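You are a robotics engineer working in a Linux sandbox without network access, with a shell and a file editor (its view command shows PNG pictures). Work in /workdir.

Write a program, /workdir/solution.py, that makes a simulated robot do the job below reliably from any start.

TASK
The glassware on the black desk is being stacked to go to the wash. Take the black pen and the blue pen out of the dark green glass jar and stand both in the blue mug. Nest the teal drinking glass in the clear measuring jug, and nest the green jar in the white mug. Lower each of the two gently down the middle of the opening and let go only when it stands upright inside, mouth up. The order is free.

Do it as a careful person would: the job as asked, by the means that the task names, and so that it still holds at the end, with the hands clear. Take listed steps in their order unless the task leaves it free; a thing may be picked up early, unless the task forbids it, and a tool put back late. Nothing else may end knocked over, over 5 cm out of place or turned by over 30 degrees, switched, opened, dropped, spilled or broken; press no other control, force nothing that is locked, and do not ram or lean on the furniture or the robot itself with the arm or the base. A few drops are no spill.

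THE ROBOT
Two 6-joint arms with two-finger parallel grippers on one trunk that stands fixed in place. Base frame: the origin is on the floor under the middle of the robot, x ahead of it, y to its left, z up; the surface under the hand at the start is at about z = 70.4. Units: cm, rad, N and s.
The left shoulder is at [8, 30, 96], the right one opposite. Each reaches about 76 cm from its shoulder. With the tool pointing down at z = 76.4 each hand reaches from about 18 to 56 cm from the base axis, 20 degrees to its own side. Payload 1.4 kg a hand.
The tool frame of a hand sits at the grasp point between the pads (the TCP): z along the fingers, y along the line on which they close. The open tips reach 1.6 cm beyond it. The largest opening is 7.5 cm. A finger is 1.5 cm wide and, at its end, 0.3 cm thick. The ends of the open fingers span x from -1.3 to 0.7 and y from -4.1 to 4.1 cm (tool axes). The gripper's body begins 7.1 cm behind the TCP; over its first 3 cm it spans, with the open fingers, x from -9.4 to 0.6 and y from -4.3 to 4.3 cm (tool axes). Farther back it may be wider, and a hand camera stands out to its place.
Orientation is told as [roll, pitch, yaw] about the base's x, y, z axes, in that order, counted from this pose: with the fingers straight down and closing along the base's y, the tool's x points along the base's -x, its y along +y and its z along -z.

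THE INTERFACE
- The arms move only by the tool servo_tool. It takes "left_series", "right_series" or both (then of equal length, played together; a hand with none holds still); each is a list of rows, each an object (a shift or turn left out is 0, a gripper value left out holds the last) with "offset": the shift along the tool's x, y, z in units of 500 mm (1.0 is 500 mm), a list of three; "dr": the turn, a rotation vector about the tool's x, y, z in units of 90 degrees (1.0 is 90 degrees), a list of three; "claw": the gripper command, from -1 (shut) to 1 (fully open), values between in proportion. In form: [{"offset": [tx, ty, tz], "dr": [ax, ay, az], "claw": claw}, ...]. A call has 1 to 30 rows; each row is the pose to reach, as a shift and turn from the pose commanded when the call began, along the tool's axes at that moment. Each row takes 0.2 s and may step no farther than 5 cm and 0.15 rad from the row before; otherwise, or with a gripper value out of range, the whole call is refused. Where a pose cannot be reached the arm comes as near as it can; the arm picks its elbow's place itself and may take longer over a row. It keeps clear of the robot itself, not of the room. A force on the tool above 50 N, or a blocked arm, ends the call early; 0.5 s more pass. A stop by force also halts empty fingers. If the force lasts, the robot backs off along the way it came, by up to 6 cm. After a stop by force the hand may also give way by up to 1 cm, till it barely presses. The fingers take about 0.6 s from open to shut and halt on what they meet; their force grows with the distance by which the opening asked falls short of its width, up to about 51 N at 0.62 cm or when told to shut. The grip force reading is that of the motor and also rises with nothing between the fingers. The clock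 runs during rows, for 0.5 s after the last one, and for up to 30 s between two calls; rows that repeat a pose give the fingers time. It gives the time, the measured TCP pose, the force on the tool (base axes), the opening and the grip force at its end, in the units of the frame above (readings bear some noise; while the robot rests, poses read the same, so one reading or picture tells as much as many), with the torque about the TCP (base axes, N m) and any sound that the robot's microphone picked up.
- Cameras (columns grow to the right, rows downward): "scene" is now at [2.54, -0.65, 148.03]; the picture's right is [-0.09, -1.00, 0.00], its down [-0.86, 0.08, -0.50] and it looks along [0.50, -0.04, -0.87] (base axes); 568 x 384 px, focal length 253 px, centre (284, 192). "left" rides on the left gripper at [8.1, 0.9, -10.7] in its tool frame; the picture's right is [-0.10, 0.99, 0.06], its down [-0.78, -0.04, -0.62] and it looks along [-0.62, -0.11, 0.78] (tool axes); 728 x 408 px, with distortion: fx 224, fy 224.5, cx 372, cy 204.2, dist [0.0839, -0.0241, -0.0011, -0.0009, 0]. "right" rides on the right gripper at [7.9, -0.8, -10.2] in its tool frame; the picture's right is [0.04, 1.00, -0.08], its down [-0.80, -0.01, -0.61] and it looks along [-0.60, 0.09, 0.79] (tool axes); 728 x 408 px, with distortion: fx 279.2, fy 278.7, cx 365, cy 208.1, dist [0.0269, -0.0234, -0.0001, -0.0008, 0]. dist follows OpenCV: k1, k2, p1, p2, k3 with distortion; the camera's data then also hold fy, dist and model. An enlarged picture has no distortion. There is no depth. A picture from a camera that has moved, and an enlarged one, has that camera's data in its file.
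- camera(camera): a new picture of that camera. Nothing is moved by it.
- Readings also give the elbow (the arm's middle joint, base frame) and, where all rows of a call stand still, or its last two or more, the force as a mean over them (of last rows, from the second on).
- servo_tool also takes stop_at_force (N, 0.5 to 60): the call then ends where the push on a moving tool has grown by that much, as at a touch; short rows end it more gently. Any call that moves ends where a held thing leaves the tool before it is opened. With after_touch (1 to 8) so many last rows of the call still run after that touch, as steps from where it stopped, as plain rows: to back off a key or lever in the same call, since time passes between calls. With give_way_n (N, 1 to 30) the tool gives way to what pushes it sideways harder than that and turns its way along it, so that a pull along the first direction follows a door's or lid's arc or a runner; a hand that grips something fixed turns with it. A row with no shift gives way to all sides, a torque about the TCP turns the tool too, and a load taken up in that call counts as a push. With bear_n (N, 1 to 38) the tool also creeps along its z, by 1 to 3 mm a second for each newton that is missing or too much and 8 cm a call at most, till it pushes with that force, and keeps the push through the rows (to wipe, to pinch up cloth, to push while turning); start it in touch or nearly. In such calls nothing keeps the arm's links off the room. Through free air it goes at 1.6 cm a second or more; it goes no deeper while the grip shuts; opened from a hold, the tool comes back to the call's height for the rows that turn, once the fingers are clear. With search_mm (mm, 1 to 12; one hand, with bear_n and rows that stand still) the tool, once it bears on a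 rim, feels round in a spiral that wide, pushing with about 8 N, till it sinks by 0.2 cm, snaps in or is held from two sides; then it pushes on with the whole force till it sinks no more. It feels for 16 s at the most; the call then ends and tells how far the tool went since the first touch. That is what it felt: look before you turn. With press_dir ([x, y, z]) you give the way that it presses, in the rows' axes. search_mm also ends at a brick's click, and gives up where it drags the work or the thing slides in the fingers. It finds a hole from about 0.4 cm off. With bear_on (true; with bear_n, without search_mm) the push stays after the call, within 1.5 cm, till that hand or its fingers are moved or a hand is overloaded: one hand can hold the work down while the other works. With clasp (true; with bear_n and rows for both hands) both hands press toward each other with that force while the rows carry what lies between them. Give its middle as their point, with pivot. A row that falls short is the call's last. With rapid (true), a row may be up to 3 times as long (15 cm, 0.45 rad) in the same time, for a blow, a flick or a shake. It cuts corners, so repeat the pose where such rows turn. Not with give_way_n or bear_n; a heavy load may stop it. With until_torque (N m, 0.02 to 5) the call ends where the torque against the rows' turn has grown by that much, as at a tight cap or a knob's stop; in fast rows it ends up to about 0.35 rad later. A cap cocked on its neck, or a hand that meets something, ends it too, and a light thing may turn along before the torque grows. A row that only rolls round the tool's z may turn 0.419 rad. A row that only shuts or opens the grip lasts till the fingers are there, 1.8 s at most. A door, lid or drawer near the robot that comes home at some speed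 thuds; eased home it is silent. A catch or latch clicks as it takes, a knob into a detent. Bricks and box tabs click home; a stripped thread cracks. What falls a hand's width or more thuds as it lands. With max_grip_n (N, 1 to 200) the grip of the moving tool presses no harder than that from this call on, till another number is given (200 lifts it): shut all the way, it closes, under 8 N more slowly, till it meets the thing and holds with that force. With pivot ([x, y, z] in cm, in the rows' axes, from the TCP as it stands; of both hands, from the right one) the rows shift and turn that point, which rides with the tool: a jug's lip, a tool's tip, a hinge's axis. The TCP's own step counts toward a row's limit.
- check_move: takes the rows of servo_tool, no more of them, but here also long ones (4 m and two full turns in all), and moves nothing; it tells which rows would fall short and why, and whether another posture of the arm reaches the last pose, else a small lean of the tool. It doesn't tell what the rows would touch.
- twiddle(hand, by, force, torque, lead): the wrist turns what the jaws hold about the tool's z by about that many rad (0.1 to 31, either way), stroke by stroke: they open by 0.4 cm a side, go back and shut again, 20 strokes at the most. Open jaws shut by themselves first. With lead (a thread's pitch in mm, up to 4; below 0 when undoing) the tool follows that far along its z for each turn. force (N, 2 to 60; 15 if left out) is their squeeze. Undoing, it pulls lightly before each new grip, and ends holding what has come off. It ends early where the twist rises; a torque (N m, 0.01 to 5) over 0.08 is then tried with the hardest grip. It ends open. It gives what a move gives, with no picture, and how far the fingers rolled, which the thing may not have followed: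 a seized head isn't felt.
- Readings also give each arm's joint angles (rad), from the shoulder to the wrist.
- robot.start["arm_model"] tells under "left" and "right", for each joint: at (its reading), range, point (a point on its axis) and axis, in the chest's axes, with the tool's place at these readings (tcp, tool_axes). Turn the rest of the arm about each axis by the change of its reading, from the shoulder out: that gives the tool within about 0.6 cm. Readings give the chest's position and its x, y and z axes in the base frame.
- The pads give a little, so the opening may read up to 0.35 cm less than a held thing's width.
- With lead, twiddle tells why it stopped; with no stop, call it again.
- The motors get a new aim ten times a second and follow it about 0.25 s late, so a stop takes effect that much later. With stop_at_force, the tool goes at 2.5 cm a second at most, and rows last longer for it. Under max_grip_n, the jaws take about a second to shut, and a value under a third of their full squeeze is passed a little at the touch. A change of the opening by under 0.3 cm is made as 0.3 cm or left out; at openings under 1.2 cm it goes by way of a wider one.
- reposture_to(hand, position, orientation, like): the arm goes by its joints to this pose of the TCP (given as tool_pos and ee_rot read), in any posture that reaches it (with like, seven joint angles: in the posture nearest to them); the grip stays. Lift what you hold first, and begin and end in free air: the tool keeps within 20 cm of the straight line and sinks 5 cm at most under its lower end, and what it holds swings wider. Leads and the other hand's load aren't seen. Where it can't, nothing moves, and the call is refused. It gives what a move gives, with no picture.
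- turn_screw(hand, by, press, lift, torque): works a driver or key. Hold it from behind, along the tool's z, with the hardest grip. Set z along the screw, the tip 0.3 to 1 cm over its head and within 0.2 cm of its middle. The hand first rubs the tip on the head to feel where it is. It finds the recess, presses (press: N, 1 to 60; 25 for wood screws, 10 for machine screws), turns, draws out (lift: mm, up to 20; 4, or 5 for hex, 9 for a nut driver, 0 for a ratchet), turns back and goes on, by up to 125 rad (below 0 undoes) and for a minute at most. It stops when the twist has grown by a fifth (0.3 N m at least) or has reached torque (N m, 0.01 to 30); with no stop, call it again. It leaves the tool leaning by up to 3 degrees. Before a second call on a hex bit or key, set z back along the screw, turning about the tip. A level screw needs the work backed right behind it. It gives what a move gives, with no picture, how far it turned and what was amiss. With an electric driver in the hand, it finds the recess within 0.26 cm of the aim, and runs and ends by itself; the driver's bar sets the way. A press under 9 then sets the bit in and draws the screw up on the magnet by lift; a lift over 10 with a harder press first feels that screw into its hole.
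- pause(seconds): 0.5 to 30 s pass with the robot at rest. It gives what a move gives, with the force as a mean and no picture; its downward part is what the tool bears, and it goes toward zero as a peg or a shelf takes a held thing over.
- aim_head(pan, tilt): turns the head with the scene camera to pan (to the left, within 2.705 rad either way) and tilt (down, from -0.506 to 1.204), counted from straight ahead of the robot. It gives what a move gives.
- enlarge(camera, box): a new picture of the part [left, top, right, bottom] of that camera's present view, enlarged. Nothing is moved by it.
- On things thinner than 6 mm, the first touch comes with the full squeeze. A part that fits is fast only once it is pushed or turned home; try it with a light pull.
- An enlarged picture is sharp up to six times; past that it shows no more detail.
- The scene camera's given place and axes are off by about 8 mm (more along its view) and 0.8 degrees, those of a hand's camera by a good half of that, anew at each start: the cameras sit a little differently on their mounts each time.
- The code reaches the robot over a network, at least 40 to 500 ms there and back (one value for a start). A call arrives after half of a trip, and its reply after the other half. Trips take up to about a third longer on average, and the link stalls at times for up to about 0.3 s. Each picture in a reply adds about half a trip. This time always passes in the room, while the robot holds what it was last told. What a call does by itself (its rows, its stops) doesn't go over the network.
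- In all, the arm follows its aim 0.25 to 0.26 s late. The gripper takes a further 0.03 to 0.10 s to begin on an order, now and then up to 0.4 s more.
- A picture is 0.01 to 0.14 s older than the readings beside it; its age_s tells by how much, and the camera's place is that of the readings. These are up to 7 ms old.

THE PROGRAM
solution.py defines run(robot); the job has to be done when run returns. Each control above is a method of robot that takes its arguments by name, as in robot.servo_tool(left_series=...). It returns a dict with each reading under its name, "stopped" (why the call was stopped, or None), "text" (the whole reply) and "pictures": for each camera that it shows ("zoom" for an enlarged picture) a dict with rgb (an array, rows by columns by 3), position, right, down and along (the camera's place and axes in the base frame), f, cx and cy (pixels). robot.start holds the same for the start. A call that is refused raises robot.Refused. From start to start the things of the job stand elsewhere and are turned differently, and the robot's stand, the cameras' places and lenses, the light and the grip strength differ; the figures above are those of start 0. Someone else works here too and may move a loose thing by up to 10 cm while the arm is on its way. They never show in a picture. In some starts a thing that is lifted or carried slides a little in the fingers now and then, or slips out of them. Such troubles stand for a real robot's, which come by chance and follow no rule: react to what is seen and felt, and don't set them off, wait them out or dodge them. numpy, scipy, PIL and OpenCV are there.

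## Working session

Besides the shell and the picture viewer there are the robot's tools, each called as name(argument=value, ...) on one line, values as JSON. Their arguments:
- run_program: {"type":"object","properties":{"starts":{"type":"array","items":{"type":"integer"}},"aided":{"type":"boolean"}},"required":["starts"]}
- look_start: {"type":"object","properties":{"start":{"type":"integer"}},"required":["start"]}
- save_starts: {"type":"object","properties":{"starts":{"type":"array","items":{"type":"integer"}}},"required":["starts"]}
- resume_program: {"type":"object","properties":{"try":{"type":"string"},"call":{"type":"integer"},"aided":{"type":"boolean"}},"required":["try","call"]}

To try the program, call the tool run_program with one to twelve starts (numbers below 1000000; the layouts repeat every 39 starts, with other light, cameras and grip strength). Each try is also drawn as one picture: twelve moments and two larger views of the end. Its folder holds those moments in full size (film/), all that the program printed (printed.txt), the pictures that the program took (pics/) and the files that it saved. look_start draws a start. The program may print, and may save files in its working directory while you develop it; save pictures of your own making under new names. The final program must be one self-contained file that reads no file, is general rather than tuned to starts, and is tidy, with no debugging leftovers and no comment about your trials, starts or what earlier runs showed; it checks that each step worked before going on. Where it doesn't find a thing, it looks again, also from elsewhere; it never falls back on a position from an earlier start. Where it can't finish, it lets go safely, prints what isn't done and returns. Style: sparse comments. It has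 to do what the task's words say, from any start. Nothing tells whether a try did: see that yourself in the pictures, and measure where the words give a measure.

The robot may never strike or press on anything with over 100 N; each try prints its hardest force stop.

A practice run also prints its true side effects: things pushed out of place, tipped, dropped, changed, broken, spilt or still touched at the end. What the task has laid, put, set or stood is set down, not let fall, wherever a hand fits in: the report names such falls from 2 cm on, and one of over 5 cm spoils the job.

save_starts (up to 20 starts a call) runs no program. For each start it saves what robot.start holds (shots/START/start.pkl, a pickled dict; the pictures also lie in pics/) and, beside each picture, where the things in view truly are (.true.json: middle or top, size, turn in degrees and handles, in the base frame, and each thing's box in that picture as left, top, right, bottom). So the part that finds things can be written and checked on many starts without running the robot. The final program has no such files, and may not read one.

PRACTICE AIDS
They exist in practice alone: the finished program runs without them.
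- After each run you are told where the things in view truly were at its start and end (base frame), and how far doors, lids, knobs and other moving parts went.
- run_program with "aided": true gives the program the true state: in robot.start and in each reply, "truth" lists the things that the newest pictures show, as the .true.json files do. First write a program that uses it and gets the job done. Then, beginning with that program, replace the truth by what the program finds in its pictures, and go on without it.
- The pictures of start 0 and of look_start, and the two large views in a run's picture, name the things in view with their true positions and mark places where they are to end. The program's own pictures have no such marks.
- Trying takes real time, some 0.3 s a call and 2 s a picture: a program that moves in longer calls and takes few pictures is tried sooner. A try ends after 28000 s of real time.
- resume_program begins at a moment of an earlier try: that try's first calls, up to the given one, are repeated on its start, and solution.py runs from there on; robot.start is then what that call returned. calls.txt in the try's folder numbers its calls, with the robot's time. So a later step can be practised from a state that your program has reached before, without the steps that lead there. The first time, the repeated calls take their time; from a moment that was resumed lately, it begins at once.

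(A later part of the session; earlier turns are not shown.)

```bash
cd /workdir; cat src/e_rig.py
```

```text
# ---------------------------------------------------------------------------- moving, looking

def rest_pose(side, swing):
    swing = swing * SIDES[side]
    raised = max(swing * SIDES[side], 0)
    return tool_pose(shoulder(side) + 20 * level(swing) + (10 + 7 * raised) * UP, swing, 0.4 + 0.36 * raised)


def perch(side, swing=0.1):
    """A place for a watching hand, close to its shoulder."""
    return shoulder(side) + 21 * level(swing * SIDES[side]) + 10 * UP


class Rig:
    """Moves the tools to true poses and takes pictures for the world model."""

    def __init__(self, robot):
        self.robot, self.reading, self.world = robot, robot.start, World()
        self.lenses = robot.start['pictures']
        self.command = self.tools
        self.asked = {side: FULL_OPENING for side in SIDES}
        self.loads = {side: None for side in SIDES}
        self.play = {}
        first = {name: View(name, picture, self.reading) for name, picture in self.lenses.items()}
        self.brackets = {side: inv(self.tools[side]) @ first[side].told for side in SIDES}
        self.head = first['scene']

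    @property
    def tools(self):
        return {side: read_pose(self.reading, side) for side in SIDES}

    def tool(self, side):
        return self.world.true_tool(side, read_pose(self.reading, side))

    def opening(self, side):
        return self.reading[side + '_grip_width']

    def planner(self, side, opening=None, laden=True):
        opening = opening or max(self.opening(side), self.asked[side])
        return Planner(self.world, side, self.tool(other(side)), opening, self.loads[side] if laden else None)

    def sag(self, side, tool):
        laden = any(holder == side for holder, _ in self.world.held.values())
        return laden * JOINT_SAG * jacobian(side, tool)[:, 2]

    def send(self, side, commands, openings=(), **options):
        openings = np.r_[openings, np.full(len(commands), self.asked[side])]
        for first in range(0, len(commands), 30):
            chunk = commands[first:first + 30]
            steps = inv(self.command[side]) @ chunk
            rows = [{'offset': (step[:3, 3] / 50).tolist(), 'dr': (turn / (np.pi / 2)).tolist(),
                     'claw': float(2 * opening / FULL_OPENING - 1)}
                    for step, turn, opening in zip(steps, turn_of(steps), openings[first:])]
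            self.reading = self.robot.servo_tool(**{side + '_series': rows}, **options)
            self.command[side] = chunk[-1]
            shift, turn = difference(self.tools[side], chunk[-1])
            lag = max(norm(shift), 32 * norm(turn))
            if self.reading['stopped'] or (lag > 2.2 and 'out of reach' in self.reading['text']):
                log('resync', shift, turn, self.reading['text'].count('out of reach'))
                self.command[side] = self.tools[side]
            if self.reading['stopped'] or lag > 5.5:
                raise Setback(self.reading['stopped'] or 'the %s arm fell short' % side)

    def follow(self, side, goals, pace=2.5, **options):
        """Go through true poses, easing in and out; pace is the longest step of a row."""
        told = [self.world.told_tool(side, goal) for goal in goals]
        knots = [self.command[side]] + [turned(side, tool, self.sag(side, tool)) for tool in told]
        lengths = [max(norm(shift) / pace, norm(turn) / 0.045 / pace, 1e-6)
                   for shift, turn in map(difference, knots, knots[1:])]
        marks = np.r_[0, np.cumsum(lengths)]
        count = int(marks[-1]) + 4
        speeds = np.minimum(np.minimum(np.arange(count) + 1, count - np.arange(count)), 4)
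        places = np.interp(np.cumsum(speeds) / speeds.sum() * marks[-1], marks, np.arange(len(marks)))
        legs = np.minimum(places.astype(int), len(goals) - 1)
        self.send(side, np.array([between(knots[i], knots[i + 1], [place - i])[0]
                                  for i, place in zip(legs, places)]), **options)
        self.play.pop(side, None)

    def nudge(self, side, goal, pace=0.6):
        """Step to a nearby true pose, leading each joint by the lag that its friction causes."""
        before, (shift, turn) = self.tools[side], difference(self.tool(side), goal)
        wanted = joint_steps(side, before, moved(before, shift, turn))
        sag, usual = self.sag(side, before), JOINT_PLAY * norm(before[:3, 3] - shoulder(side))
        lag = joint_steps(side, before, self.command[side]) - sag
        low, high = self.play.get(side, (-usual, usual))
        low, high = np.minimum(low, lag), np.maximum(high, lag)
        lead = (np.where(wanted > 0, high, low) - lag) * np.interp(abs(wanted), (0, 0.003, 0.02), (0, 0.75, 1))
        start = turned(side, self.command[side], lead)
        count = int(max(norm(shift), 15 * abs(wanted).max()) / pace) + 1
        self.send(side, np.concatenate([
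            between(self.command[side], start, [0.45, 0.8]),
            between(start, moved(start, shift, turn), np.arange(1, count + 1) / count)]))
        went = joint_steps(side, before, self.tools[side])
        lag = (joint_steps(side, self.tools[side], self.command[side]) - sag).clip(-0.03, 0.03)
        self.play[side] = (np.where(went < -0.001, (lag + low) / 2, low - 0.003 * (wanted < -0.002)),
                           np.where(went > 0.001, (lag + high) / 2, high + 0.003 * (wanted > 0.002)))
        log('nudge', ' | '.join('%3.0f %3.0f %3.0f' % tuple(1000 * v) for v in np.c_[wanted, went, lag]), difference(goal, self.tool(side))[0])

    def settle(self, side, goal, within=0.1):
        for _ in range(5):
            shift, turn = difference(self.tool(side), goal)
            if norm(shift * (1, 1, 0.4)) < within and norm(turn) < 0.08 * within:
                break
            self.nudge(side, goal)

    def travel(self, side, goal, spare=()):
        way = self.planner(side).route(self.tool(side), goal, spare)
        self.follow(side, way, 3.0 if self.loads[side] is None else 2.0)

    def grip(self, side, opening, **options):
        """Move the fingers; they close by degrees, so that what they meet can give way."""
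        ramp = np.arange(opening, self.asked[side], 0.5)[::-1]
        self.asked[side] = min(opening, FULL_OPENING)
        self.send(side, np.array([self.command[side]] * (len(ramp) + 4)), ramp, **options)

    def clasp(self, side, force):
        """Shut the fingers, and once more if the thing gave way and left the grip slack."""
        self.grip(side, 0, max_grip_n=force)
        for _ in range(3):
            if self.reading[side + '_grip_force'] < min(0.7 * force, 40) and self.opening(side) > EMPTY:
                self.grip(side, self.opening(side) + 0.6)
                self.asked[side] = 0
                self.grip(side, 0)

    def release(self, side, opening):
        self.loads[side] = None
        self.grip(side, opening)

    def descend(self, side, goal, step=1.5):
        """Go down in short steps; return how far above goal something stopped the tool."""
        start = self.tool(side)
        count = int(norm(difference(start, goal)[0]) / step) + 1
        for stage in between(start, goal, np.arange(1, count + 1) / count):
            unpressed = self.command[side]
            for _ in range(2):
                self.nudge(side, stage, pace=0.4)
                log('descend', difference(stage, self.tool(side))[0], difference(self.command[side], self.tools[side])[0], self.reading[side + '_wrist_force'])
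                if self.tool(side)[2, 3] - stage[2, 3] < 0.45:
                    break
            else:
                gap = self.tool(side)[2, 3] - goal[2, 3]
                self.send(side, between(self.command[side], unpressed, [0.25, 0.5, 0.75]))
                self.play.pop(side)
                return gap
        return 0.0

    def rise(self, side, height):
        tool = self.tool(side)
        for part in (0.25, 1):
            self.nudge(side, moved(tool, part * height * UP))

    def back_off(self, side):
        lifts = np.arange(0, 17, 2.0)
        lift = lifts[(self.planner(side).cost(moved(self.tool(side), lifts[:, None] * UP)) + lifts).argmin()]
        if lift:
            self.rise(side, lift)

    def peer(self, side, target, place, turn=0.0, shyness=30):
        """Bring a hand near place, with its camera on target and its arm out of the head's view."""
        offset = place - shoulder(side)
        swings, outs, ups, turns, dips = grid(np.arange(-1.5, 1.51, 0.1), (-4, 0, 4), (0, 5),
                                              np.arange(-0.5, 0.51, 0.1), (-0.2, 0, 0.2))
        places = (shoulder(side) + np.maximum(norm(offset[:2]) + outs, 21)[:, None] * level(swings)
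                  + (offset[2] + ups)[:, None] * UP)
        ways = target - places
        aims = np.arctan2(norm(ways[:, :2], axis=1) + 13, 4 - ways[:, 2]) - 0.4
        tools = tool_pose(places, bearing(ways) + turns, aims + dips)
        centres, radii = body_balls(side, tools, FULL_OPENING)
        clear = (segment_gap(centres, np.array([self.head.eye, target])) - radii).min(-1)
        planner = self.planner(side, FULL_OPENING)
        cost = (norm(places - place, axis=1) + 40 * (turns - turn)**2 + 80 * dips**2 + 3 * planner.cost(tools)
                + shyness * ((1 - clear / 6).clip(0, 1)
                             + planner.blocked((tools @ self.brackets[side])[:, :3, 3], target)))
        shift, turn = difference(self.tool(side), tools[cost.argmin()])
        if norm(shift) > 3 or norm(turn) > 0.25:
            self.travel(side, tools[cost.argmin()])
        if self.asked[side] < FULL_OPENING:
            self.grip(side, FULL_OPENING)

    def watch(self, target, swing=0.1):
        """Draw the empty hands back to where their cameras see target."""
        for side in sorted(SIDES, key=lambda s: -norm(self.tool(s)[:2, 3] - shoulder(s)[:2])):
            if self.loads[side] is None:
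                self.peer(side, target, perch(side, swing))

    def aim(self, pan, tilt):
        self.reading = self.robot.aim_head(pan=float(pan), tilt=float(min(tilt, 1.2)))
        self.head = View('scene', self.robot.camera(camera='scene')['pictures']['scene'], self.reading)
        self.world.place(self.head)
        return self.head

    def look(self, camera, around=None, margin=0.0):
        """A new view; given points, enlarged to them and margin (cm) around them."""
        lens = self.lenses[camera]
        size = np.array(lens['rgb'].shape[1::-1], float)
        low, high = 0 * size, size
        if around is not None:
            eye = (self.world.camera(self.head, self.world.state) if camera == 'scene' else
                   self.tool(camera) @ pose(-self.world.mounts[camera]) @ self.brackets[camera])
            local = apply(inv(eye), np.reshape(around, (-1, 3)))
            rays = np.vstack([(local[:, :2] + s * margin) / local[:, 2:].clip(1) for s in (1, -1)])
            rays *= 1 + lens.get('dist', [0])[0] * (rays**2).sum(1, keepdims=True).clip(0, 1)
            pixels = np.clip(lens['f'] * rays + (lens['cx'], lens['cy']), 0, size)
            half = size * np.clip((np.ptp(pixels, axis=0) / size).max(), 1 / 5.5, 1) / 2
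            middle = np.clip((pixels.min(0) + pixels.max(0)) / 2, half, size - half)
            low, high = middle - half, middle + half
        reply = self.robot.enlarge(camera=camera, box=np.r_[low, high].round().tolist())
        view = View(camera, reply['pictures']['zoom'], self.reading)
        self.world.place(view)
        return view

    def search(self, view, kind, lying=False):
        """Look for a vessel anywhere on the desk in a view that is still current."""
        world = self.world
        world.place(view)
        for foot, axis, height in world.candidates(view, kind, lying)[:3]:
            near = view if view.camera != 'scene' else self.look('scene', foot + height / 2 * axis, 0.6 * height + 3)
            if world.adopt(near, kind, foot, axis, height):
                return True
        return False

    def face_work(self):
        way = np.mean([self.world.middle(kind) for kind in self.world.known], 0) - self.head.eye
        return self.aim(bearing(way) + 0.1, np.arctan2(-way[2], norm(way[:2])) - 0.05)

    def glance(self, side, target):
        """Hand views toward target from poses close to the robot."""
        views = []
        for swing, turn in ((0.4, 0), (0, 0.4), (-0.3, -0.4), (-0.7, 0.1)):
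            self.peer(side, target, perch(side, swing), turn * SIDES[side], 0)
            views.append(self.look(side))
        self.peer(side, target, perch(side))
        self.world.fit_mount(side, views)
        return views

    def survey(self):
        """Find the vessels and the synthesizer, and calibrate both hands on the vessels."""
        world, views = self.world, []

        def search_all(view):
            for kind in SHAPES:
                if kind not in world.known and (world.known or kind not in ('white', 'jug')):
                    self.search(view, kind)
            views.append(view)

        for side in SIDES:
            x, y, z = self.tool(side)[:3, 3]
            self.follow(side, [tool_pose((x, y, max(z, 101)), 0, 0.4), rest_pose(side, 0.1)], 3.0)
        for swing in (1.1, -0.7, 0.4):
            for side in SIDES:
                self.follow(side, [rest_pose(side, swing / 2), rest_pose(side, swing)], 3.0)
            for pan in (0, 0.8, -0.8):
                if len(world.known) < len(SHAPES):
                    search_all(self.aim(pan, 0.95))
            middle = np.array([50, 0, world.desk])
            if world.known:
                search_all(self.face_work())
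                middle = np.mean([world.foot(kind) for kind in world.known], 0)
            for side in sorted(SIDES, key=lambda s: norm(middle - shoulder(s))):
                taken = self.glance(side, middle)
                for view in taken:
                    world.observe(view)
                for view in taken:
                    search_all(view)
            for view in views:
                world.place(view)
            if len(world.known) == len(SHAPES) and world.fit_synth(views):
                return
        raise Setback('could not find: ' + ', '.join(
            [NAMES[kind] for kind in SHAPES if kind not in world.known] or ['the synthesizer']))

    def inspect(self, kinds, slack=0.15, also=()):
        """Look closely at these vessels with every camera; return the views and those not seen."""
        world, points = self.world, list(also)
        for kind in kinds:
            top = 1.7 if kind in world.homes.values() else 1
            points += list(apply(world.frame(kind, self.tools), [[0, 0, 0], [0, 0, top]]))
        margin = max(SHAPES[kind].mouth * world.height(kind) for kind in kinds) + 1.5
        hands = sorted(SIDES, key=lambda side: -norm(self.tool(side)[:3, 3] - points[-1]))
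        views = [self.look(camera, points, margin) for camera in ('scene', *hands)]
        return views, world.confirm(views, kinds, slack)

    def refind(self, kind):
        """Search for a vessel that is no longer where it was, standing or lying."""
        world = self.world

        def rated(views, missing):
            shares, counts = np.transpose([seen.matches.get(kind, (0, 0)) for seen in views])
            merit = shares @ counts / (counts.sum() + 10) - 0.1 * world.fallen(kind) - len(missing)
            return merit, world.state.copy(), world.cov.copy()

        for swing in (None, 0.1, 0.8, -0.5):
            if swing is not None:
                self.watch(world.foot(kind), swing)
            for camera in ('scene', *SIDES):
                view, fits = self.look(camera), [(0, world.state, world.cov)]
                for lying in range(1 + (kind in NESTS)):
                    world.state, world.cov = fits[0][1].copy(), fits[0][2].copy()
                    if self.search(view, kind, lying):
                        views, missing = self.inspect([kind])
                        fits.append(rated(views, missing))
                        if lying:
                            world.reverse(kind)
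                            fits.append(rated(views, world.confirm(views, [kind], 0.15)))
                merit, world.state, world.cov = max(fits, key=lambda fit: fit[0])
                log('refind', kind, [round(float(fit[0]), 2) for fit in fits], world.ends(kind).ravel())
                if merit > 0:
                    return
        raise Impasse('lost sight of the ' + NAMES[kind])

    def locate(self, kind):
        """Close views of a vessel, wherever it is now."""
        views, missing = self.inspect([kind])
        if missing:
            self.refind(kind)
            views = self.inspect([kind])[0]
        return views

    def overlook(self):
        """The head's view of the desk around the vessels, with the arms out of its way."""
        middles = [self.world.middle(kind) for kind in SHAPES]
        self.watch(np.mean(middles, 0), 0.6)
        view = self.look('scene', middles, 17)
        self.world.observe(view)
        return view

    def flank(self, target, height, around):
        """Two close hand views from either side of target."""
        side = min(SIDES, key=lambda s: norm(target - shoulder(s)))
        for turn in (-0.5, 0.5):
            self.peer(side, target, target - 17 * level(bearing(target - shoulder(side)) + turn) + height * UP, 0, 0)
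            yield self.look(side, around, 6)

    def circle(self, kind):
        """Views of a vessel's mouth from all cameras, and two close ones."""
        world = self.world
        self.watch(world.mouth(kind))
        views = self.locate(kind)
        for view in self.flank(world.mouth(kind), 13, [world.foot(kind), world.mouth(kind) + 6 * UP]):
            world.confirm([view], [kind], 0.05)
            views.append(view)
        return views
```

```bash
cd /workdir; cat src/c_world.py
```

```text
# ------------------------------------------------------------------------------------- world

Trace = namedtuple('Trace', 'kind points part pixels normals scale')


class World:
    """What is known of the vessels, the furniture and the errors of the robot's readings."""

    RESIDUAL = np.array([0.25] * 3 + [0.01] * 3)

    def __init__(self):
        spreads = {'desk': [1.5], 'scene': [0.5, 0.5, 1.0] + [0.01] * 3, 'head': [0.0007] * 3}
        for side in SIDES:
            spreads[side, 'offsets'] = np.radians([1, 0.8, 0.8, 2, 2.5, 4])
            spreads[side, 'gains'] = [0.003] * 6
            spreads[side, 'mount'] = [0.2] * 3 + [0.006] * 3
            spreads[side, 'rest'] = self.RESIDUAL
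        # A vessel has x, y, height of its foot over the desk, two tilts and its own height.
        spreads.update({kind: [0.0] * 5 + [0.02 * shape.height] for kind, shape in SHAPES.items()})
        ends = np.cumsum([len(s) for s in spreads.values()])
        self.at = {name: np.arange(end - len(s), end) for (name, s), end in zip(spreads.items(), ends)}
        self.state = np.zeros(ends[-1])
        self.state[self.at['desk']] = 74.0
        for side in SIDES:
            self.state[self.at[side, 'gains']] = JOINT_GAINS[side]
        for kind, shape in SHAPES.items():
            self.state[self.at[kind][5]] = shape.height
        self.cov = np.diag(np.concatenate(list(spreads.values()))**2)
        # The workplace varies in size as a whole, and so does each set of vessels.
        for group in (['desk', *SHAPES], ['glass', 'jug'], ['blue', 'white', 'jar']):
            index = [self.at[name][-1] for name in group]
            self.cov[np.ix_(index, index)] += 0.06**2 * np.outer(self.state[index], self.state[index])
        self.known = []
        self.held = {}
        self.handles = dict.fromkeys(HANDLES, 0 * HANDLE_WAYS)
        self.mounts = {side: np.zeros(3) for side in SIDES}
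        self.pens, self.homes = {}, dict.fromkeys(PENS, 'jar')
        self.synth = self.last_tools = None
        self.rng = np.random.default_rng(0)

    @property
    def desk(self):
        return self.state[self.at['desk'][0]]

    def height(self, kind):
        return self.state[self.at[kind][5]]

    def foot(self, kind):
        return self.state[self.at[kind][:3]] + self.desk * UP

    def middle(self, kind):
        return (self.foot(kind) + self.mouth(kind)) / 2

    def seat(self, kind):
        return self.foot(kind) + SHAPES[kind].floor * self.height(kind) * UP

    def mouth(self, kind):
        return self.foot(kind) + self.height(kind) * pose(turn=vec(*self.state[self.at[kind][3:5]], 0))[:3, 2]

    def ends(self, thing):
        return self.pens[thing] if thing in PENS else np.array([self.foot(thing), self.mouth(thing)])

    def fallen(self, thing):
        return self.homes[thing] == 'desk' if thing in PENS else norm(self.state[self.at[thing][3:5]]) > 1

    def bores(self, kind):
        """Inner radii at the floor and at the mouth."""
        shape = SHAPES[kind]
        return (np.array([shape.foot - shape.heel, shape.mouth]) - shape.wall) * self.height(kind)

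    def nested(self, kind):
        return kind not in self.held and norm((self.foot(kind) - self.foot(NESTS[kind]))[:2]) < 4

    def mates(self, name, kind):
        """The ends of the other pens in this vessel."""
        return [ends for mate, ends in self.pens.items() if mate != name and self.homes[mate] == kind]

    def pen_size(self):
        return PEN_LENGTH * self.height('jar'), PEN_RADIUS * self.height('jar')

    def radius(self, thing):
        return self.pen_size()[1] if thing in PENS else SHAPES[thing].foot * self.height(thing)

    def desk_margin(self, points):
        """How far points lie from the desk's edges, the monitor's stand and the laptop."""
        x, y, _ = np.moveaxis(apply(inv(self.synth), points), -1, 0) * SYNTH_DESK / self.desk
        return np.min([x + 13, 49 - x, -7.5 - y, y + 88, np.maximum(18 - x, y + 48)], 0)

    def loosen(self, name, spread):
        index = self.at[name][:len(spread)]
        self.cov[index, index] += np.square(spread)

    def fade(self, name, keep, spread):
        index = self.at[name][:len(spread)]
        self.state[index] *= keep
        self.cov[index] *= keep
        self.cov[:, index] *= keep
        self.loosen(name, np.sqrt(1 - keep**2) * np.asarray(spread))

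    def put(self, kind, values, spread):
        self.fade(kind, 0, spread)
        self.state[self.at[kind][:len(values)]] = values

    def take(self, kind, side, tool):
        self.held[kind] = (side, inv(tool) @ self.vessel(kind, None))
        self.put(kind, [0] * 5, [0.2, 0.2, 0.1, 0, 0])

    def jiggle(self, kind, shift, swing):
        """Allow for a vessel having shifted and, if it is held, swung about its rim."""
        self.loosen(kind, [shift, shift, shift * (kind in self.held)] + [swing * self.fallen(kind)] * 2)
        if kind in self.held:
            lever = 0.9 * self.height(kind)
            swings = swing * np.array([[0, lever, 0, 1, 0, 0], [-lever, 0, 0, 0, 1, 0]])
            self.cov[np.ix_(self.at[kind], self.at[kind])] += swings.T @ swings

    def leave(self, kind, foot, axis=UP, doubt=0.3):
        self.held.pop(kind, None)
        self.put(kind, [*(foot - self.desk * UP), *leaning(axis)[:2]],
                 [doubt, doubt, *np.multiply(axis[2] < 0.5, (0.15, 0.1, 0.1))])

    def reverse(self, kind):
        """Swap the ends of a lying vessel."""
        foot, mouth = self.ends(kind)
        self.leave(kind, vec(*mouth[:2], foot[2]), unit(mouth - foot) * (-1, -1, 1))

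    def tool_error(self, side, told, state=None):
        """Shift and turn from a tool pose as it is read to where the tool truly is."""
        state = self.state if state is None else state
        offsets, gains, mount, rest = (state[..., self.at[side, name]]
                                       for name in ('offsets', 'gains', 'mount', 'rest'))
        steps = offsets + gains * posture(side, told).angles
        error = np.einsum('...j,...jk->...k', steps, jacobian(side, told)) + rest
        return [error[..., part] + np.einsum('...jk,...k->...j', told[..., :3, :3], mount[..., part])
                for part in (slice(3), slice(3, 6))]

    def true_tool(self, side, told, state=None):
        return moved(told, *self.tool_error(side, told, state))

    def told_tool(self, side, true, rounds=3):
        told = true
        for _ in range(rounds):
            shift, turn = self.tool_error(side, told)
            told = moved(true, -shift, -turn)
        return told

    def camera(self, view, state):
        if view.camera == 'scene':
            error = state[..., self.at['scene']]
            return view.told @ pose(error[..., :3], error[..., 3:] + state[..., self.at['head']])
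        told = view.tools[view.camera]
        return (self.true_tool(view.camera, told, state) @ pose(-self.mounts[view.camera])
                @ inv(told) @ view.told)

    def vessel(self, kind, tools, state=None):
        state = self.state if state is None else state
        x, y, z, roll, pitch, _ = np.moveaxis(state[..., self.at[kind]], -1, 0)
        if kind not in self.held:
            return pose(vec(x, y, z + state[..., self.at['desk'][0]]), vec(roll, pitch, 0))
        side, grip = self.held[kind]
        return self.true_tool(side, tools[side], state) @ grip @ pose(vec(x, y, z), vec(roll, pitch, 0))

    def frame(self, kind, tools, state=None):
        """The vessel's pose, scaled by its height."""
        height = (self.state if state is None else state)[..., self.at[kind][5]]
        return self.vessel(kind, tools, state) * vec(height, height, height, 1)[..., None, :]

    def place(self, view):
        """Set the view's pose, and mask what the arms cover in it."""
        view.pose = self.camera(view, self.state)
        view.frames = {kind: self.frame(kind, view.tools) for kind in self.known}
        view.covered[:] = 0
        for side in SIDES:
            tool, opening = self.true_tool(side, view.tools[side]), view.reading[side + '_grip_width']
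            for hull in finger_hulls(opening):
                corners = apply(tool, hull)
                if side == view.camera or apply(inv(view.pose), corners)[:, 2].min() > 2:
                    pixels = cv2.convexHull(view.project(corners).clip(-9000, 9000).astype(np.int32))
                    margin = 0.8 * view.focal / norm(tool[:3, 3] - view.eye)
                    cv2.fillConvexPoly(view.covered, pixels, 1)
                    cv2.polylines(view.covered, [pixels], True, 1, int(margin) + 1)
            if side != view.camera:
                centres, radii = body_balls(side, tool, opening)
                depths = apply(inv(view.pose), centres)[:, 2]
                for (u, v), radius, depth in zip(view.project(centres), radii, depths):
                    if depth > radius:
                        cv2.circle(view.covered, (int(u), int(v)),
                                   int((radius + 0.4) * view.focal / depth), 1, -1)

    def trace(self, view, kind):
        """The part of a vessel's outline that the view should show."""
        frame = view.frames[kind]
        local, normals, seen, part = outline(kind, apply(inv(frame), [view.eye])[0])
        points = apply(frame, local)
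        pixels = view.project(points)
        seen = seen & view.shows(pixels)
        for front in view.frames:
            nested = front == 'jug' and norm((frame - view.frames[front])[:2, 3]) < 4
            if front != kind and not nested:
                seen &= ~behind(front, view.frames[front], view.eye, points)
        normals = unit((normals @ frame[:3, :3].T @ view.pose[:3, :3])[:, :2])
        scale = view.focal / norm(points.mean(0) - view.eye)
        return Trace(kind, local[seen], part[seen], pixels[seen], normals[seen], scale)

    def linearise(self, view, kinds, root):
        """Traces, each with how its pixels move along the columns of root."""
        self.place(view)
        traces = [t for t in (self.trace(view, kind) for kind in kinds) if len(t.part) >= 8]
        states = self.state + 0.01 * root.T
        cameras = self.camera(view, states)
        return [(t, 100 * (view.project(apply(self.frame(t.kind, view.tools, states), t.points),
                                        cameras) - t.pixels)) for t in traces]

    def update(self, view, kinds):
        """Fit these vessels' outlines: a random search over what is uncertain, then the edges."""
        values, vectors = np.linalg.eigh(self.cov)
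        root = (vectors * np.sqrt(abs(values)))[:, values > 1e-12]
        prior, step = self.state, np.zeros(root.shape[1])
        for spread in (1.3, 0.6, 0.25, 0.1):
            fits = self.linearise(view, kinds, root)
            blurs = [spread * np.sqrt((slopes**2).sum(0).mean()) for _, slopes in fits]
            if max(blurs, default=0) < 2:
                break
            tries = spread * self.rng.normal(size=(3000, len(step)))
            tries[0] = 0
            shown = np.concatenate([slopes.reshape(len(step), -1) for _, slopes in fits], 1)
            ways, sizes, _ = np.linalg.svd(shown, full_matrices=False)
            ways = ways[:, :6][:, spread * sizes[:6] > 6]
            tries = tries @ ways @ ways.T
            merit = -0.5 * ((step + tries)**2).sum(1)
            for (t, slopes), blur in zip(fits, blurs):
                pixels = t.pixels + np.tensordot(tries, slopes, 1)
                outward = np.clip(0.35 * blur, 2.5, 1.5 * t.scale) * t.normals
                merit += (view.contrast(t.kind, t.part, pixels, outward) * view.shows(pixels)).sum(1) * (
                    0.5 if t.kind == 'jug' else 1)
            step = step + tries[merit.argmax()]
            self.state = prior + root @ step
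        for reach in (7, 5, 3, 3):
            info, pull = np.eye(len(step)), -step
            view.matches = {}
            for t, slopes in self.linearise(view, kinds, root):
                distance, noise, clear = view.edges(t, reach)
                weight = clear / (1 + (3 * distance / reach / noise)**2)**2 / (1.3 * noise)**2
                # Blur and glare swell an outline by an unknown part of a pixel.
                weight = np.diag(weight) - np.outer(weight, weight) / (weight.sum() + 0.4**-2)
                rows = (slopes * t.normals).sum(-1)
                info, pull = info + rows @ weight @ rows.T, pull + rows @ weight @ (distance - 0.25)
                view.matches[t.kind] = (np.mean((clear > 0) & (abs(distance) < 1.3 * noise)), len(t.part))
            step = step + np.linalg.solve(info, pull)
            self.state = prior + root @ step
        self.cov = root @ inv(info) @ root.T
        self.place(view)

    def observe(self, view, kinds=None):
        """Learn from the vessels that the view shows where they are expected; return those."""
        kinds = list(self.known if kinds is None else kinds)
        self.fade('head', 0, [0.0007] * 3)
        for side in SIDES:
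            shift, turn = difference((self.last_tools or view.tools)[side], view.tools[side])
            self.fade((side, 'rest'), np.exp(-(norm(shift) / 25 + norm(turn))**1.5), self.RESIDUAL)
        self.last_tools = view.tools
        for kind in kinds:
            self.loosen(kind, [0.03, 0.03])
        state, cov, matches = self.state, self.cov, {}
        while True:
            self.update(view, kinds)
            matches.update(view.matches)
            worst = min(view.matches, key=view.matches.get, default=None)
            if worst is None or view.matches[worst][0] >= 0.55:
                break
            kinds.remove(worst)
            self.state, self.cov = state, cov
        view.matches = matches
        seen = {kind for kind, (share, count) in matches.items() if share >= 0.55 and count >= 16}
        for kind in seen & set(self.handles):
            self.handles[kind] = 0.9 * self.handles[kind] + view.handle_evidence(kind)
        return seen

    def shows_nested(self, views, kind):
        """A nest hides most of a vessel's outline, so there its colour has to do."""
        if kind not in NESTS:
            return False
        way = views[-1].frames[kind][:3, 3] - self.mouth(NESTS[kind])
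        colours = np.concatenate([view.top_colours(kind) for view in views])
        return norm(way[:2]) < 2.5 and way[2] < 0 and colours.sum() > 0.35 * len(colours)

    def confirm(self, views, kinds, slack):
        """Learn from these views, allowing for more change if need be; return the vessels that are gone."""
        before, fits = (self.state, self.cov, self.last_tools), []
        for extra in (0, 0.5, 1):
            self.state, self.cov, self.last_tools = before[0].copy(), before[1].copy(), before[2]
            for kind in kinds:
                self.jiggle(kind, slack + 0.7 * extra, 0.2 * (slack + extra))
            for view in views:
                if view.camera in SIDES:
                    self.loosen((view.camera, 'rest'), 1.5 * extra * self.RESIDUAL)
                self.observe(view)
            shares, counts = np.transpose([[view.matches.get(kind, (0, 0)) for kind in kinds] for view in views])
            hits = (shares * counts).sum(1)
            missing = [kind for kind, hit, count in zip(kinds, hits, counts.sum(1))
                       if hit < 0.48 * count and not self.shows_nested(views, kind)]
            fits.append((hits.sum() / (counts.sum() + 1) - len(missing) - 0.06 * extra, missing, self.state, self.cov))
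            log('confirm', kinds, extra, fits[-1][:2]) if extra or (shares[counts >= 16] < 0.55).any() else 0
            if not missing and (shares[counts >= 16] >= 0.55).all():
                break
        _, missing, *fitted = max(fits, key=lambda fit: fit[0])
        self.state, self.cov = before[:2] if missing else fitted
        for view in views:
            self.place(view)
        return missing

    def candidates(self, view, kind, lying=False):
        """The likeliest foot, axis and height for a vessel that stands or lies on the desk, best first."""
        shape, doubt = SHAPES[kind], np.sqrt(self.cov.diagonal()[self.at[kind][5]])
        sizes = self.height(kind) + doubt * np.array([-1.8, -0.9, 0, 0.9, 1.8] if doubt > 0.2 else [0])
        tries = vec(*grid(np.arange(12, 95, 0.7), np.arange(-90, 90, 0.7), sizes), 0)
        body = vec(tries[:, 0], tries[:, 1], self.desk + 0.4 * tries[:, 2])
        body += unit((view.eye - body) * (1, 1, 0)) * (0.1 if lying else shape.foot) * tries[:, [2]]
        pixels = view.project(body)[:, None]
        keep = view.shows(pixels)[:, 0]
        if kind in ('white', 'jug'):
            keep &= sample(view.image, pixels)[:, 0].min(1) > (70 if kind == 'white' else 30)
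        else:
            keep &= view.colour(kind, pixels)[:, 0] > 0.4
        for neighbour in self.known:
            if neighbour != kind and neighbour not in self.held:
                apart = norm(tries[:, :2] - self.middle(neighbour)[:2], axis=1)
                keep &= (apart > 6) & (apart < 70)
        headings = vec(0, 0, 0, np.arange(24 if lying else 1) * np.pi / 12)
        tries, found = (tries[keep, None] + headings).reshape(-1, 4), []
        if not len(tries):
            return found

        def frames(places):
            x, y, heights, ways = places.T
            axes = unit(level(ways) + (shape.mouth - shape.foot) * UP) if lying else UP + 0 * level(ways)
            return pose(vec(x, y, self.desk) + lying * heights[:, None] * (shape.foot * UP - level(ways) / 2),
                        leaning(axes))

        def merits(places, width):
            poses, heights = frames(places), places[:, [2]]
            local, normals, seen, part = outline(kind, apply(inv(poses), [view.eye])[:, 0] / heights, 4)
            points = apply(poses, heights[:, None] * local)
            spots = view.project(points)
            blur = np.maximum(width * view.focal / norm(poses[:, :3, 3] - view.eye, axis=1), 1.5)
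            outward = unit((normals @ poses[:, :3, :3].swapaxes(1, 2) @ view.pose[:3, :3])[..., :2])
            shown = seen & view.shows(spots) & view.unhidden(points, kind)
            return ((view.contrast(kind, part, spots, outward * blur[:, None, None]) * shown).sum(1)
                    / np.maximum(shown.sum(1), 20))

        merit = np.concatenate([merits(tries[i:i + 8000], 0.7) for i in range(0, len(tries), 8000)])
        while len(found) < 6 and merit.max() > 0.35:
            best = tries[merit.argmax()]
            merit[norm(tries[:, :2] - best[:2], axis=1) < 4] = 0
            near = best + self.rng.normal(size=(900, 4)) * (0.4, 0.4, 0.4 * doubt, 0.1)
            fine = merits(near, 0.3)
            frame = frames(near)[fine.argmax()]
            found.append((fine.max(), frame[:3, 3], frame[:3, 2], near[fine.argmax(), 2]))
        return [place for value, *place in sorted(found, key=lambda place: -place[0]) if value > 0.45]

    def adopt(self, view, kind, foot, axis, height):
        """Accept a vessel at a new place if its outline fits there."""
        state, cov, known = self.state.copy(), self.cov.copy(), list(self.known)
        self.leave(kind, foot, axis, 0.7)
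        if kind in HANDLES:
            self.handles[kind] = 0.3 * self.handles[kind]
        if kind not in known:
            self.known.append(kind)
            # Were the desk higher, the same picture would show a nearer and smaller vessel.
            link, desk, drop = np.eye(len(state)), self.at['desk'][0], view.eye[2] - self.desk
            link[self.at[kind][:2], desk] = (view.eye - foot)[:2] / drop
            self.cov = link @ self.cov @ link.T
            row = link[self.at[kind][5]] + link[desk] * height / drop
            gain = self.cov @ row / (row @ self.cov @ row + 0.6**2)
            self.state = self.state + gain * (height - self.height(kind))
            self.cov = self.cov - np.outer(gain, row @ self.cov)
        if kind in self.observe(view) and view.matches[kind][0] > 0.62 and view.matches[kind][1] >= 28:
            return True
        self.state, self.cov, self.known = state, cov, known
        self.place(view)
        return False

    def fit_pen(self, views, name, build, tries, spread, mates=()):
        """Refine the best of these tries; build turns them into a pen's ends and a prior merit."""
        radius = self.pen_size()[1]
        for shrink in (1, 0.5, 0.2, 0):
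            ends, merit = build(tries)
            total, count = np.sum([view.pen_evidence(name, ends, radius, mates) for view in views], 0)
            merit = merit + total / (0.7 * count + 0.3 * np.median(count) + 3) - sum(
                segment_gap(along(ends, 8)[:, 5:], mate).min(1) < 1.5 * radius for mate in mates)
            best = tries[np.argsort(-merit)[:int(1 + 25 * shrink)]].repeat(60, 0)
            tries = best + shrink * np.asarray(spread) * self.rng.normal(size=best.shape)
        return ends[merit.argmax()], merit.max()

    def standing_pen(self, views, name, kind):
        """The best fit for a pen that stands in this vessel, and its merit."""
        length, radius = self.pen_size()
        room, centres = self.bores(kind) - radius + 0.15, np.array([self.seat(kind), self.mouth(kind)])

        def build(tries):
            offsets = tries / np.maximum(norm(tries, axis=-1) / room, 1)[..., None]
            ends = centres + vec(offsets[..., 0], offsets[..., 1], 0)
            ends[:, 1] = ends[:, 0] + length * unit(ends[:, 1] - ends[:, 0])
            # A pen at rest mostly stands upright or leans on the rim.
            unrest = np.minimum(norm(offsets[:, 1] - offsets[:, 0], axis=1), room[1] - norm(offsets[:, 1], axis=1))
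            return ends, -0.05 * unrest.clip(0.1, 0.8)

        return self.fit_pen(views, name, build, self.rng.uniform(-1, 1, (6000, 2, 2)) * room[:, None],
                            [[0.7], [0.25]], self.mates(name, kind))

    def lying_pen(self, views, name, earlier):
        """The best fit for a pen that lies where the head's earlier view had none, and its merit."""
        (length, radius), head, last = self.pen_size(), views[0], self.pens[name].mean(0)
        changes = head.changes(earlier)

        def new(points):
            pixels = head.project(points)
            shown = head.shows(pixels) & head.unhidden(points) & earlier.unhidden(points)
            return np.where(shown, sample(changes, pixels), 0.25)

        def build(tries):
            middles = vec(tries[:, :1], tries[:, 1:2], self.desk + radius)
            ends = middles + length * level(tries[:, 2:]) * np.c_[[-0.5, 0.5]]
            points, far = along(ends, 16), (norm(tries[:, :2] - last[:2], axis=1) - 12).clip(0)
            return ends, (0.6 * new(points) - (self.desk_margin(points) < 1.2)).mean(1) - 0.01 * far

        spots = vec(*grid(np.arange(10, 95, 0.4), np.arange(-80, 80, 0.4)), self.desk + radius)
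        odds = (new(spots[:, None])[:, 0]**2 + 1e-3) * (self.desk_margin(spots) > 0) * np.exp(
            -norm((spots - last)[:, :2], axis=1) / 10)
        tries = self.rng.choice(spots, 20000, p=odds / odds.sum())
        tries[:, 2] = self.rng.uniform(0, 2 * np.pi, len(tries))
        return self.fit_pen(views, name, build, tries, (0.6, 0.6, 0.04))

    def sighted_pen(self, view, name):
        """The best fit for a known pen, shifted across the view's line of sight, and its merit."""
        ends = self.pens[name]
        sight = unit(ends[1] - view.eye)

        def build(tries):
            shifts = tries - np.outer(tries @ sight, sight)
            return ends + shifts[:, None], -0.1 * (shifts**2).sum(1)

        return self.fit_pen([view], name, build, 0.6 * self.rng.normal(size=(800, 3)), 0.15)

    def held_pen(self, views, name, tool, grip):
        """The best fit for a pen that may have slid or swung between the fingers, and its merit."""
        spread = np.array([0.3, 0.1, 0.4, 0.1])

        def build(tries):
            slips = pose(tries[:, :3], vec(0, tries[:, 3], 0))
            return apply(tool @ slips, grip), -0.02 * norm(tries / spread, axis=1)

        return self.fit_pen(views, name, build, 2 * spread * self.rng.normal(size=(2500, 4)), spread / 3)

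    def fit_mount(self, side, views):
        """Find how far the hand's camera sits from where it is told, by the open fingers."""
        view, best = views[0], np.zeros(3)
        field = np.mean([v.edge_field() for v in views], 0)
        camera, (points, ways) = inv(view.tools[side]) @ view.told, finger_edges(side)
        double = 2 * bearing(view.project(points + 0.1 * ways, camera) - view.project(points, camera))
        for blur, span in ((3, 1.3), (1, 0.35), (1, 0.1)):
            tries = best + span * vec(*grid(*[np.linspace(-1, 1, 17)] * 3))
            found = sample(cv2.GaussianBlur(field, (0, 0), blur),
                           view.project(points + tries[:, None], camera))
            best = tries[(found * vec(np.cos(double), np.sin(double))).sum((1, 2)).argmin()]
        self.mounts[side] = best

    def fit_synth(self, views):
        """Place the furniture by the synthesizer's wooden cheek, its last keys and the screen."""
        size = self.desk / SYNTH_DESK
        cheek = np.linspace(-5.5, 20, 14)
        top = np.interp(cheek, (-6.8, 8.3, 22), (12, 13.2, 24.5))
        keys = np.linspace(0, 10, 7)
        probes = [('wood', 1, vec(cheek, -2.3, top)), ('wood', -1, vec(cheek, -0.4, top)),
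                  ('wood', 0.5, vec(cheek, -3.3, 7)), ('wood', -0.5, vec(cheek, -4.3, 4)),
                  ('wood', -0.4, vec(-8, -2.3, [3, 4, 5])), ('pale', 0.5, vec(-5.5, keys, 11.4)),
                  ('pale', -0.5, vec(-8.5, keys, 11))]
        for inset in (-1.1, -0.4, 0.4, 1.1):
            weight = 0.3 * np.sign(inset)
            probes += [('pale', weight, vec(26.3, -30.1 - inset, np.linspace(15, 45, 8))),
                       ('pale', weight, vec(26.3, np.linspace(-33, -85, 10), 12.8 + inset))]
        maps = []
        for view in views:
            r, g, b = np.moveaxis(view.image, -1, 0)
            wood = np.minimum(r - g, 1.5 * (g - b)) / (r + 12) / 0.12 - 0.7
            maps.append({'wood': wood.clip(0, 1), 'pale': (view.image.min(-1) / 50 - 1.2).clip(0, 1)})
        feet = np.array([self.foot(kind) for kind in self.known])

        def frames(tries):
            return pose(vec(tries[:, 0], tries[:, 1], self.desk), vec(0, 0, tries[:, 2]))

        def merits(tries, used):
            total = 0
            for name, weight, points in used:
                points, found, count = apply(frames(tries), size * points), 0, 0
                for view, colours in zip(views, maps):
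                    pixels = view.project(points)
                    shown = view.shows(pixels)
                    found, count = found + sample(colours[name], pixels) * shown, count + shown
                total = total + weight * (found / np.maximum(count, 1)).mean(1)
            return total

        tries = vec(*grid(np.arange(8, 80, 1.2), np.arange(-45, 85, 1.2), np.arange(-1.2, 1.2, 0.07)))
        for foot in feet:
            way = foot[:2] - tries[:, :2]
            aside = way[:, 0] * np.sin(tries[:, 2]) - way[:, 1] * np.cos(tries[:, 2])
            tries = tries[(aside > 5) & (norm(way, axis=1) < 85)]
        tries = tries[merits(tries, [('wood', 1, probes[0][2][1::4])]) > 0.2]
        if not len(tries):
            return False
        for spread in (1, 0.5, 0.2):
            best = tries[np.argsort(-merits(tries, probes))[:8]]
            tries = best.repeat(200, 0) + spread * self.rng.normal(size=(1600, 3)) * (0.8, 0.8, 0.04)
        merit = merits(tries, probes)
        if merit.max() > 1.0:
            self.synth = frames(tries)[merit.argmax()]
        return self.synth is not None
```

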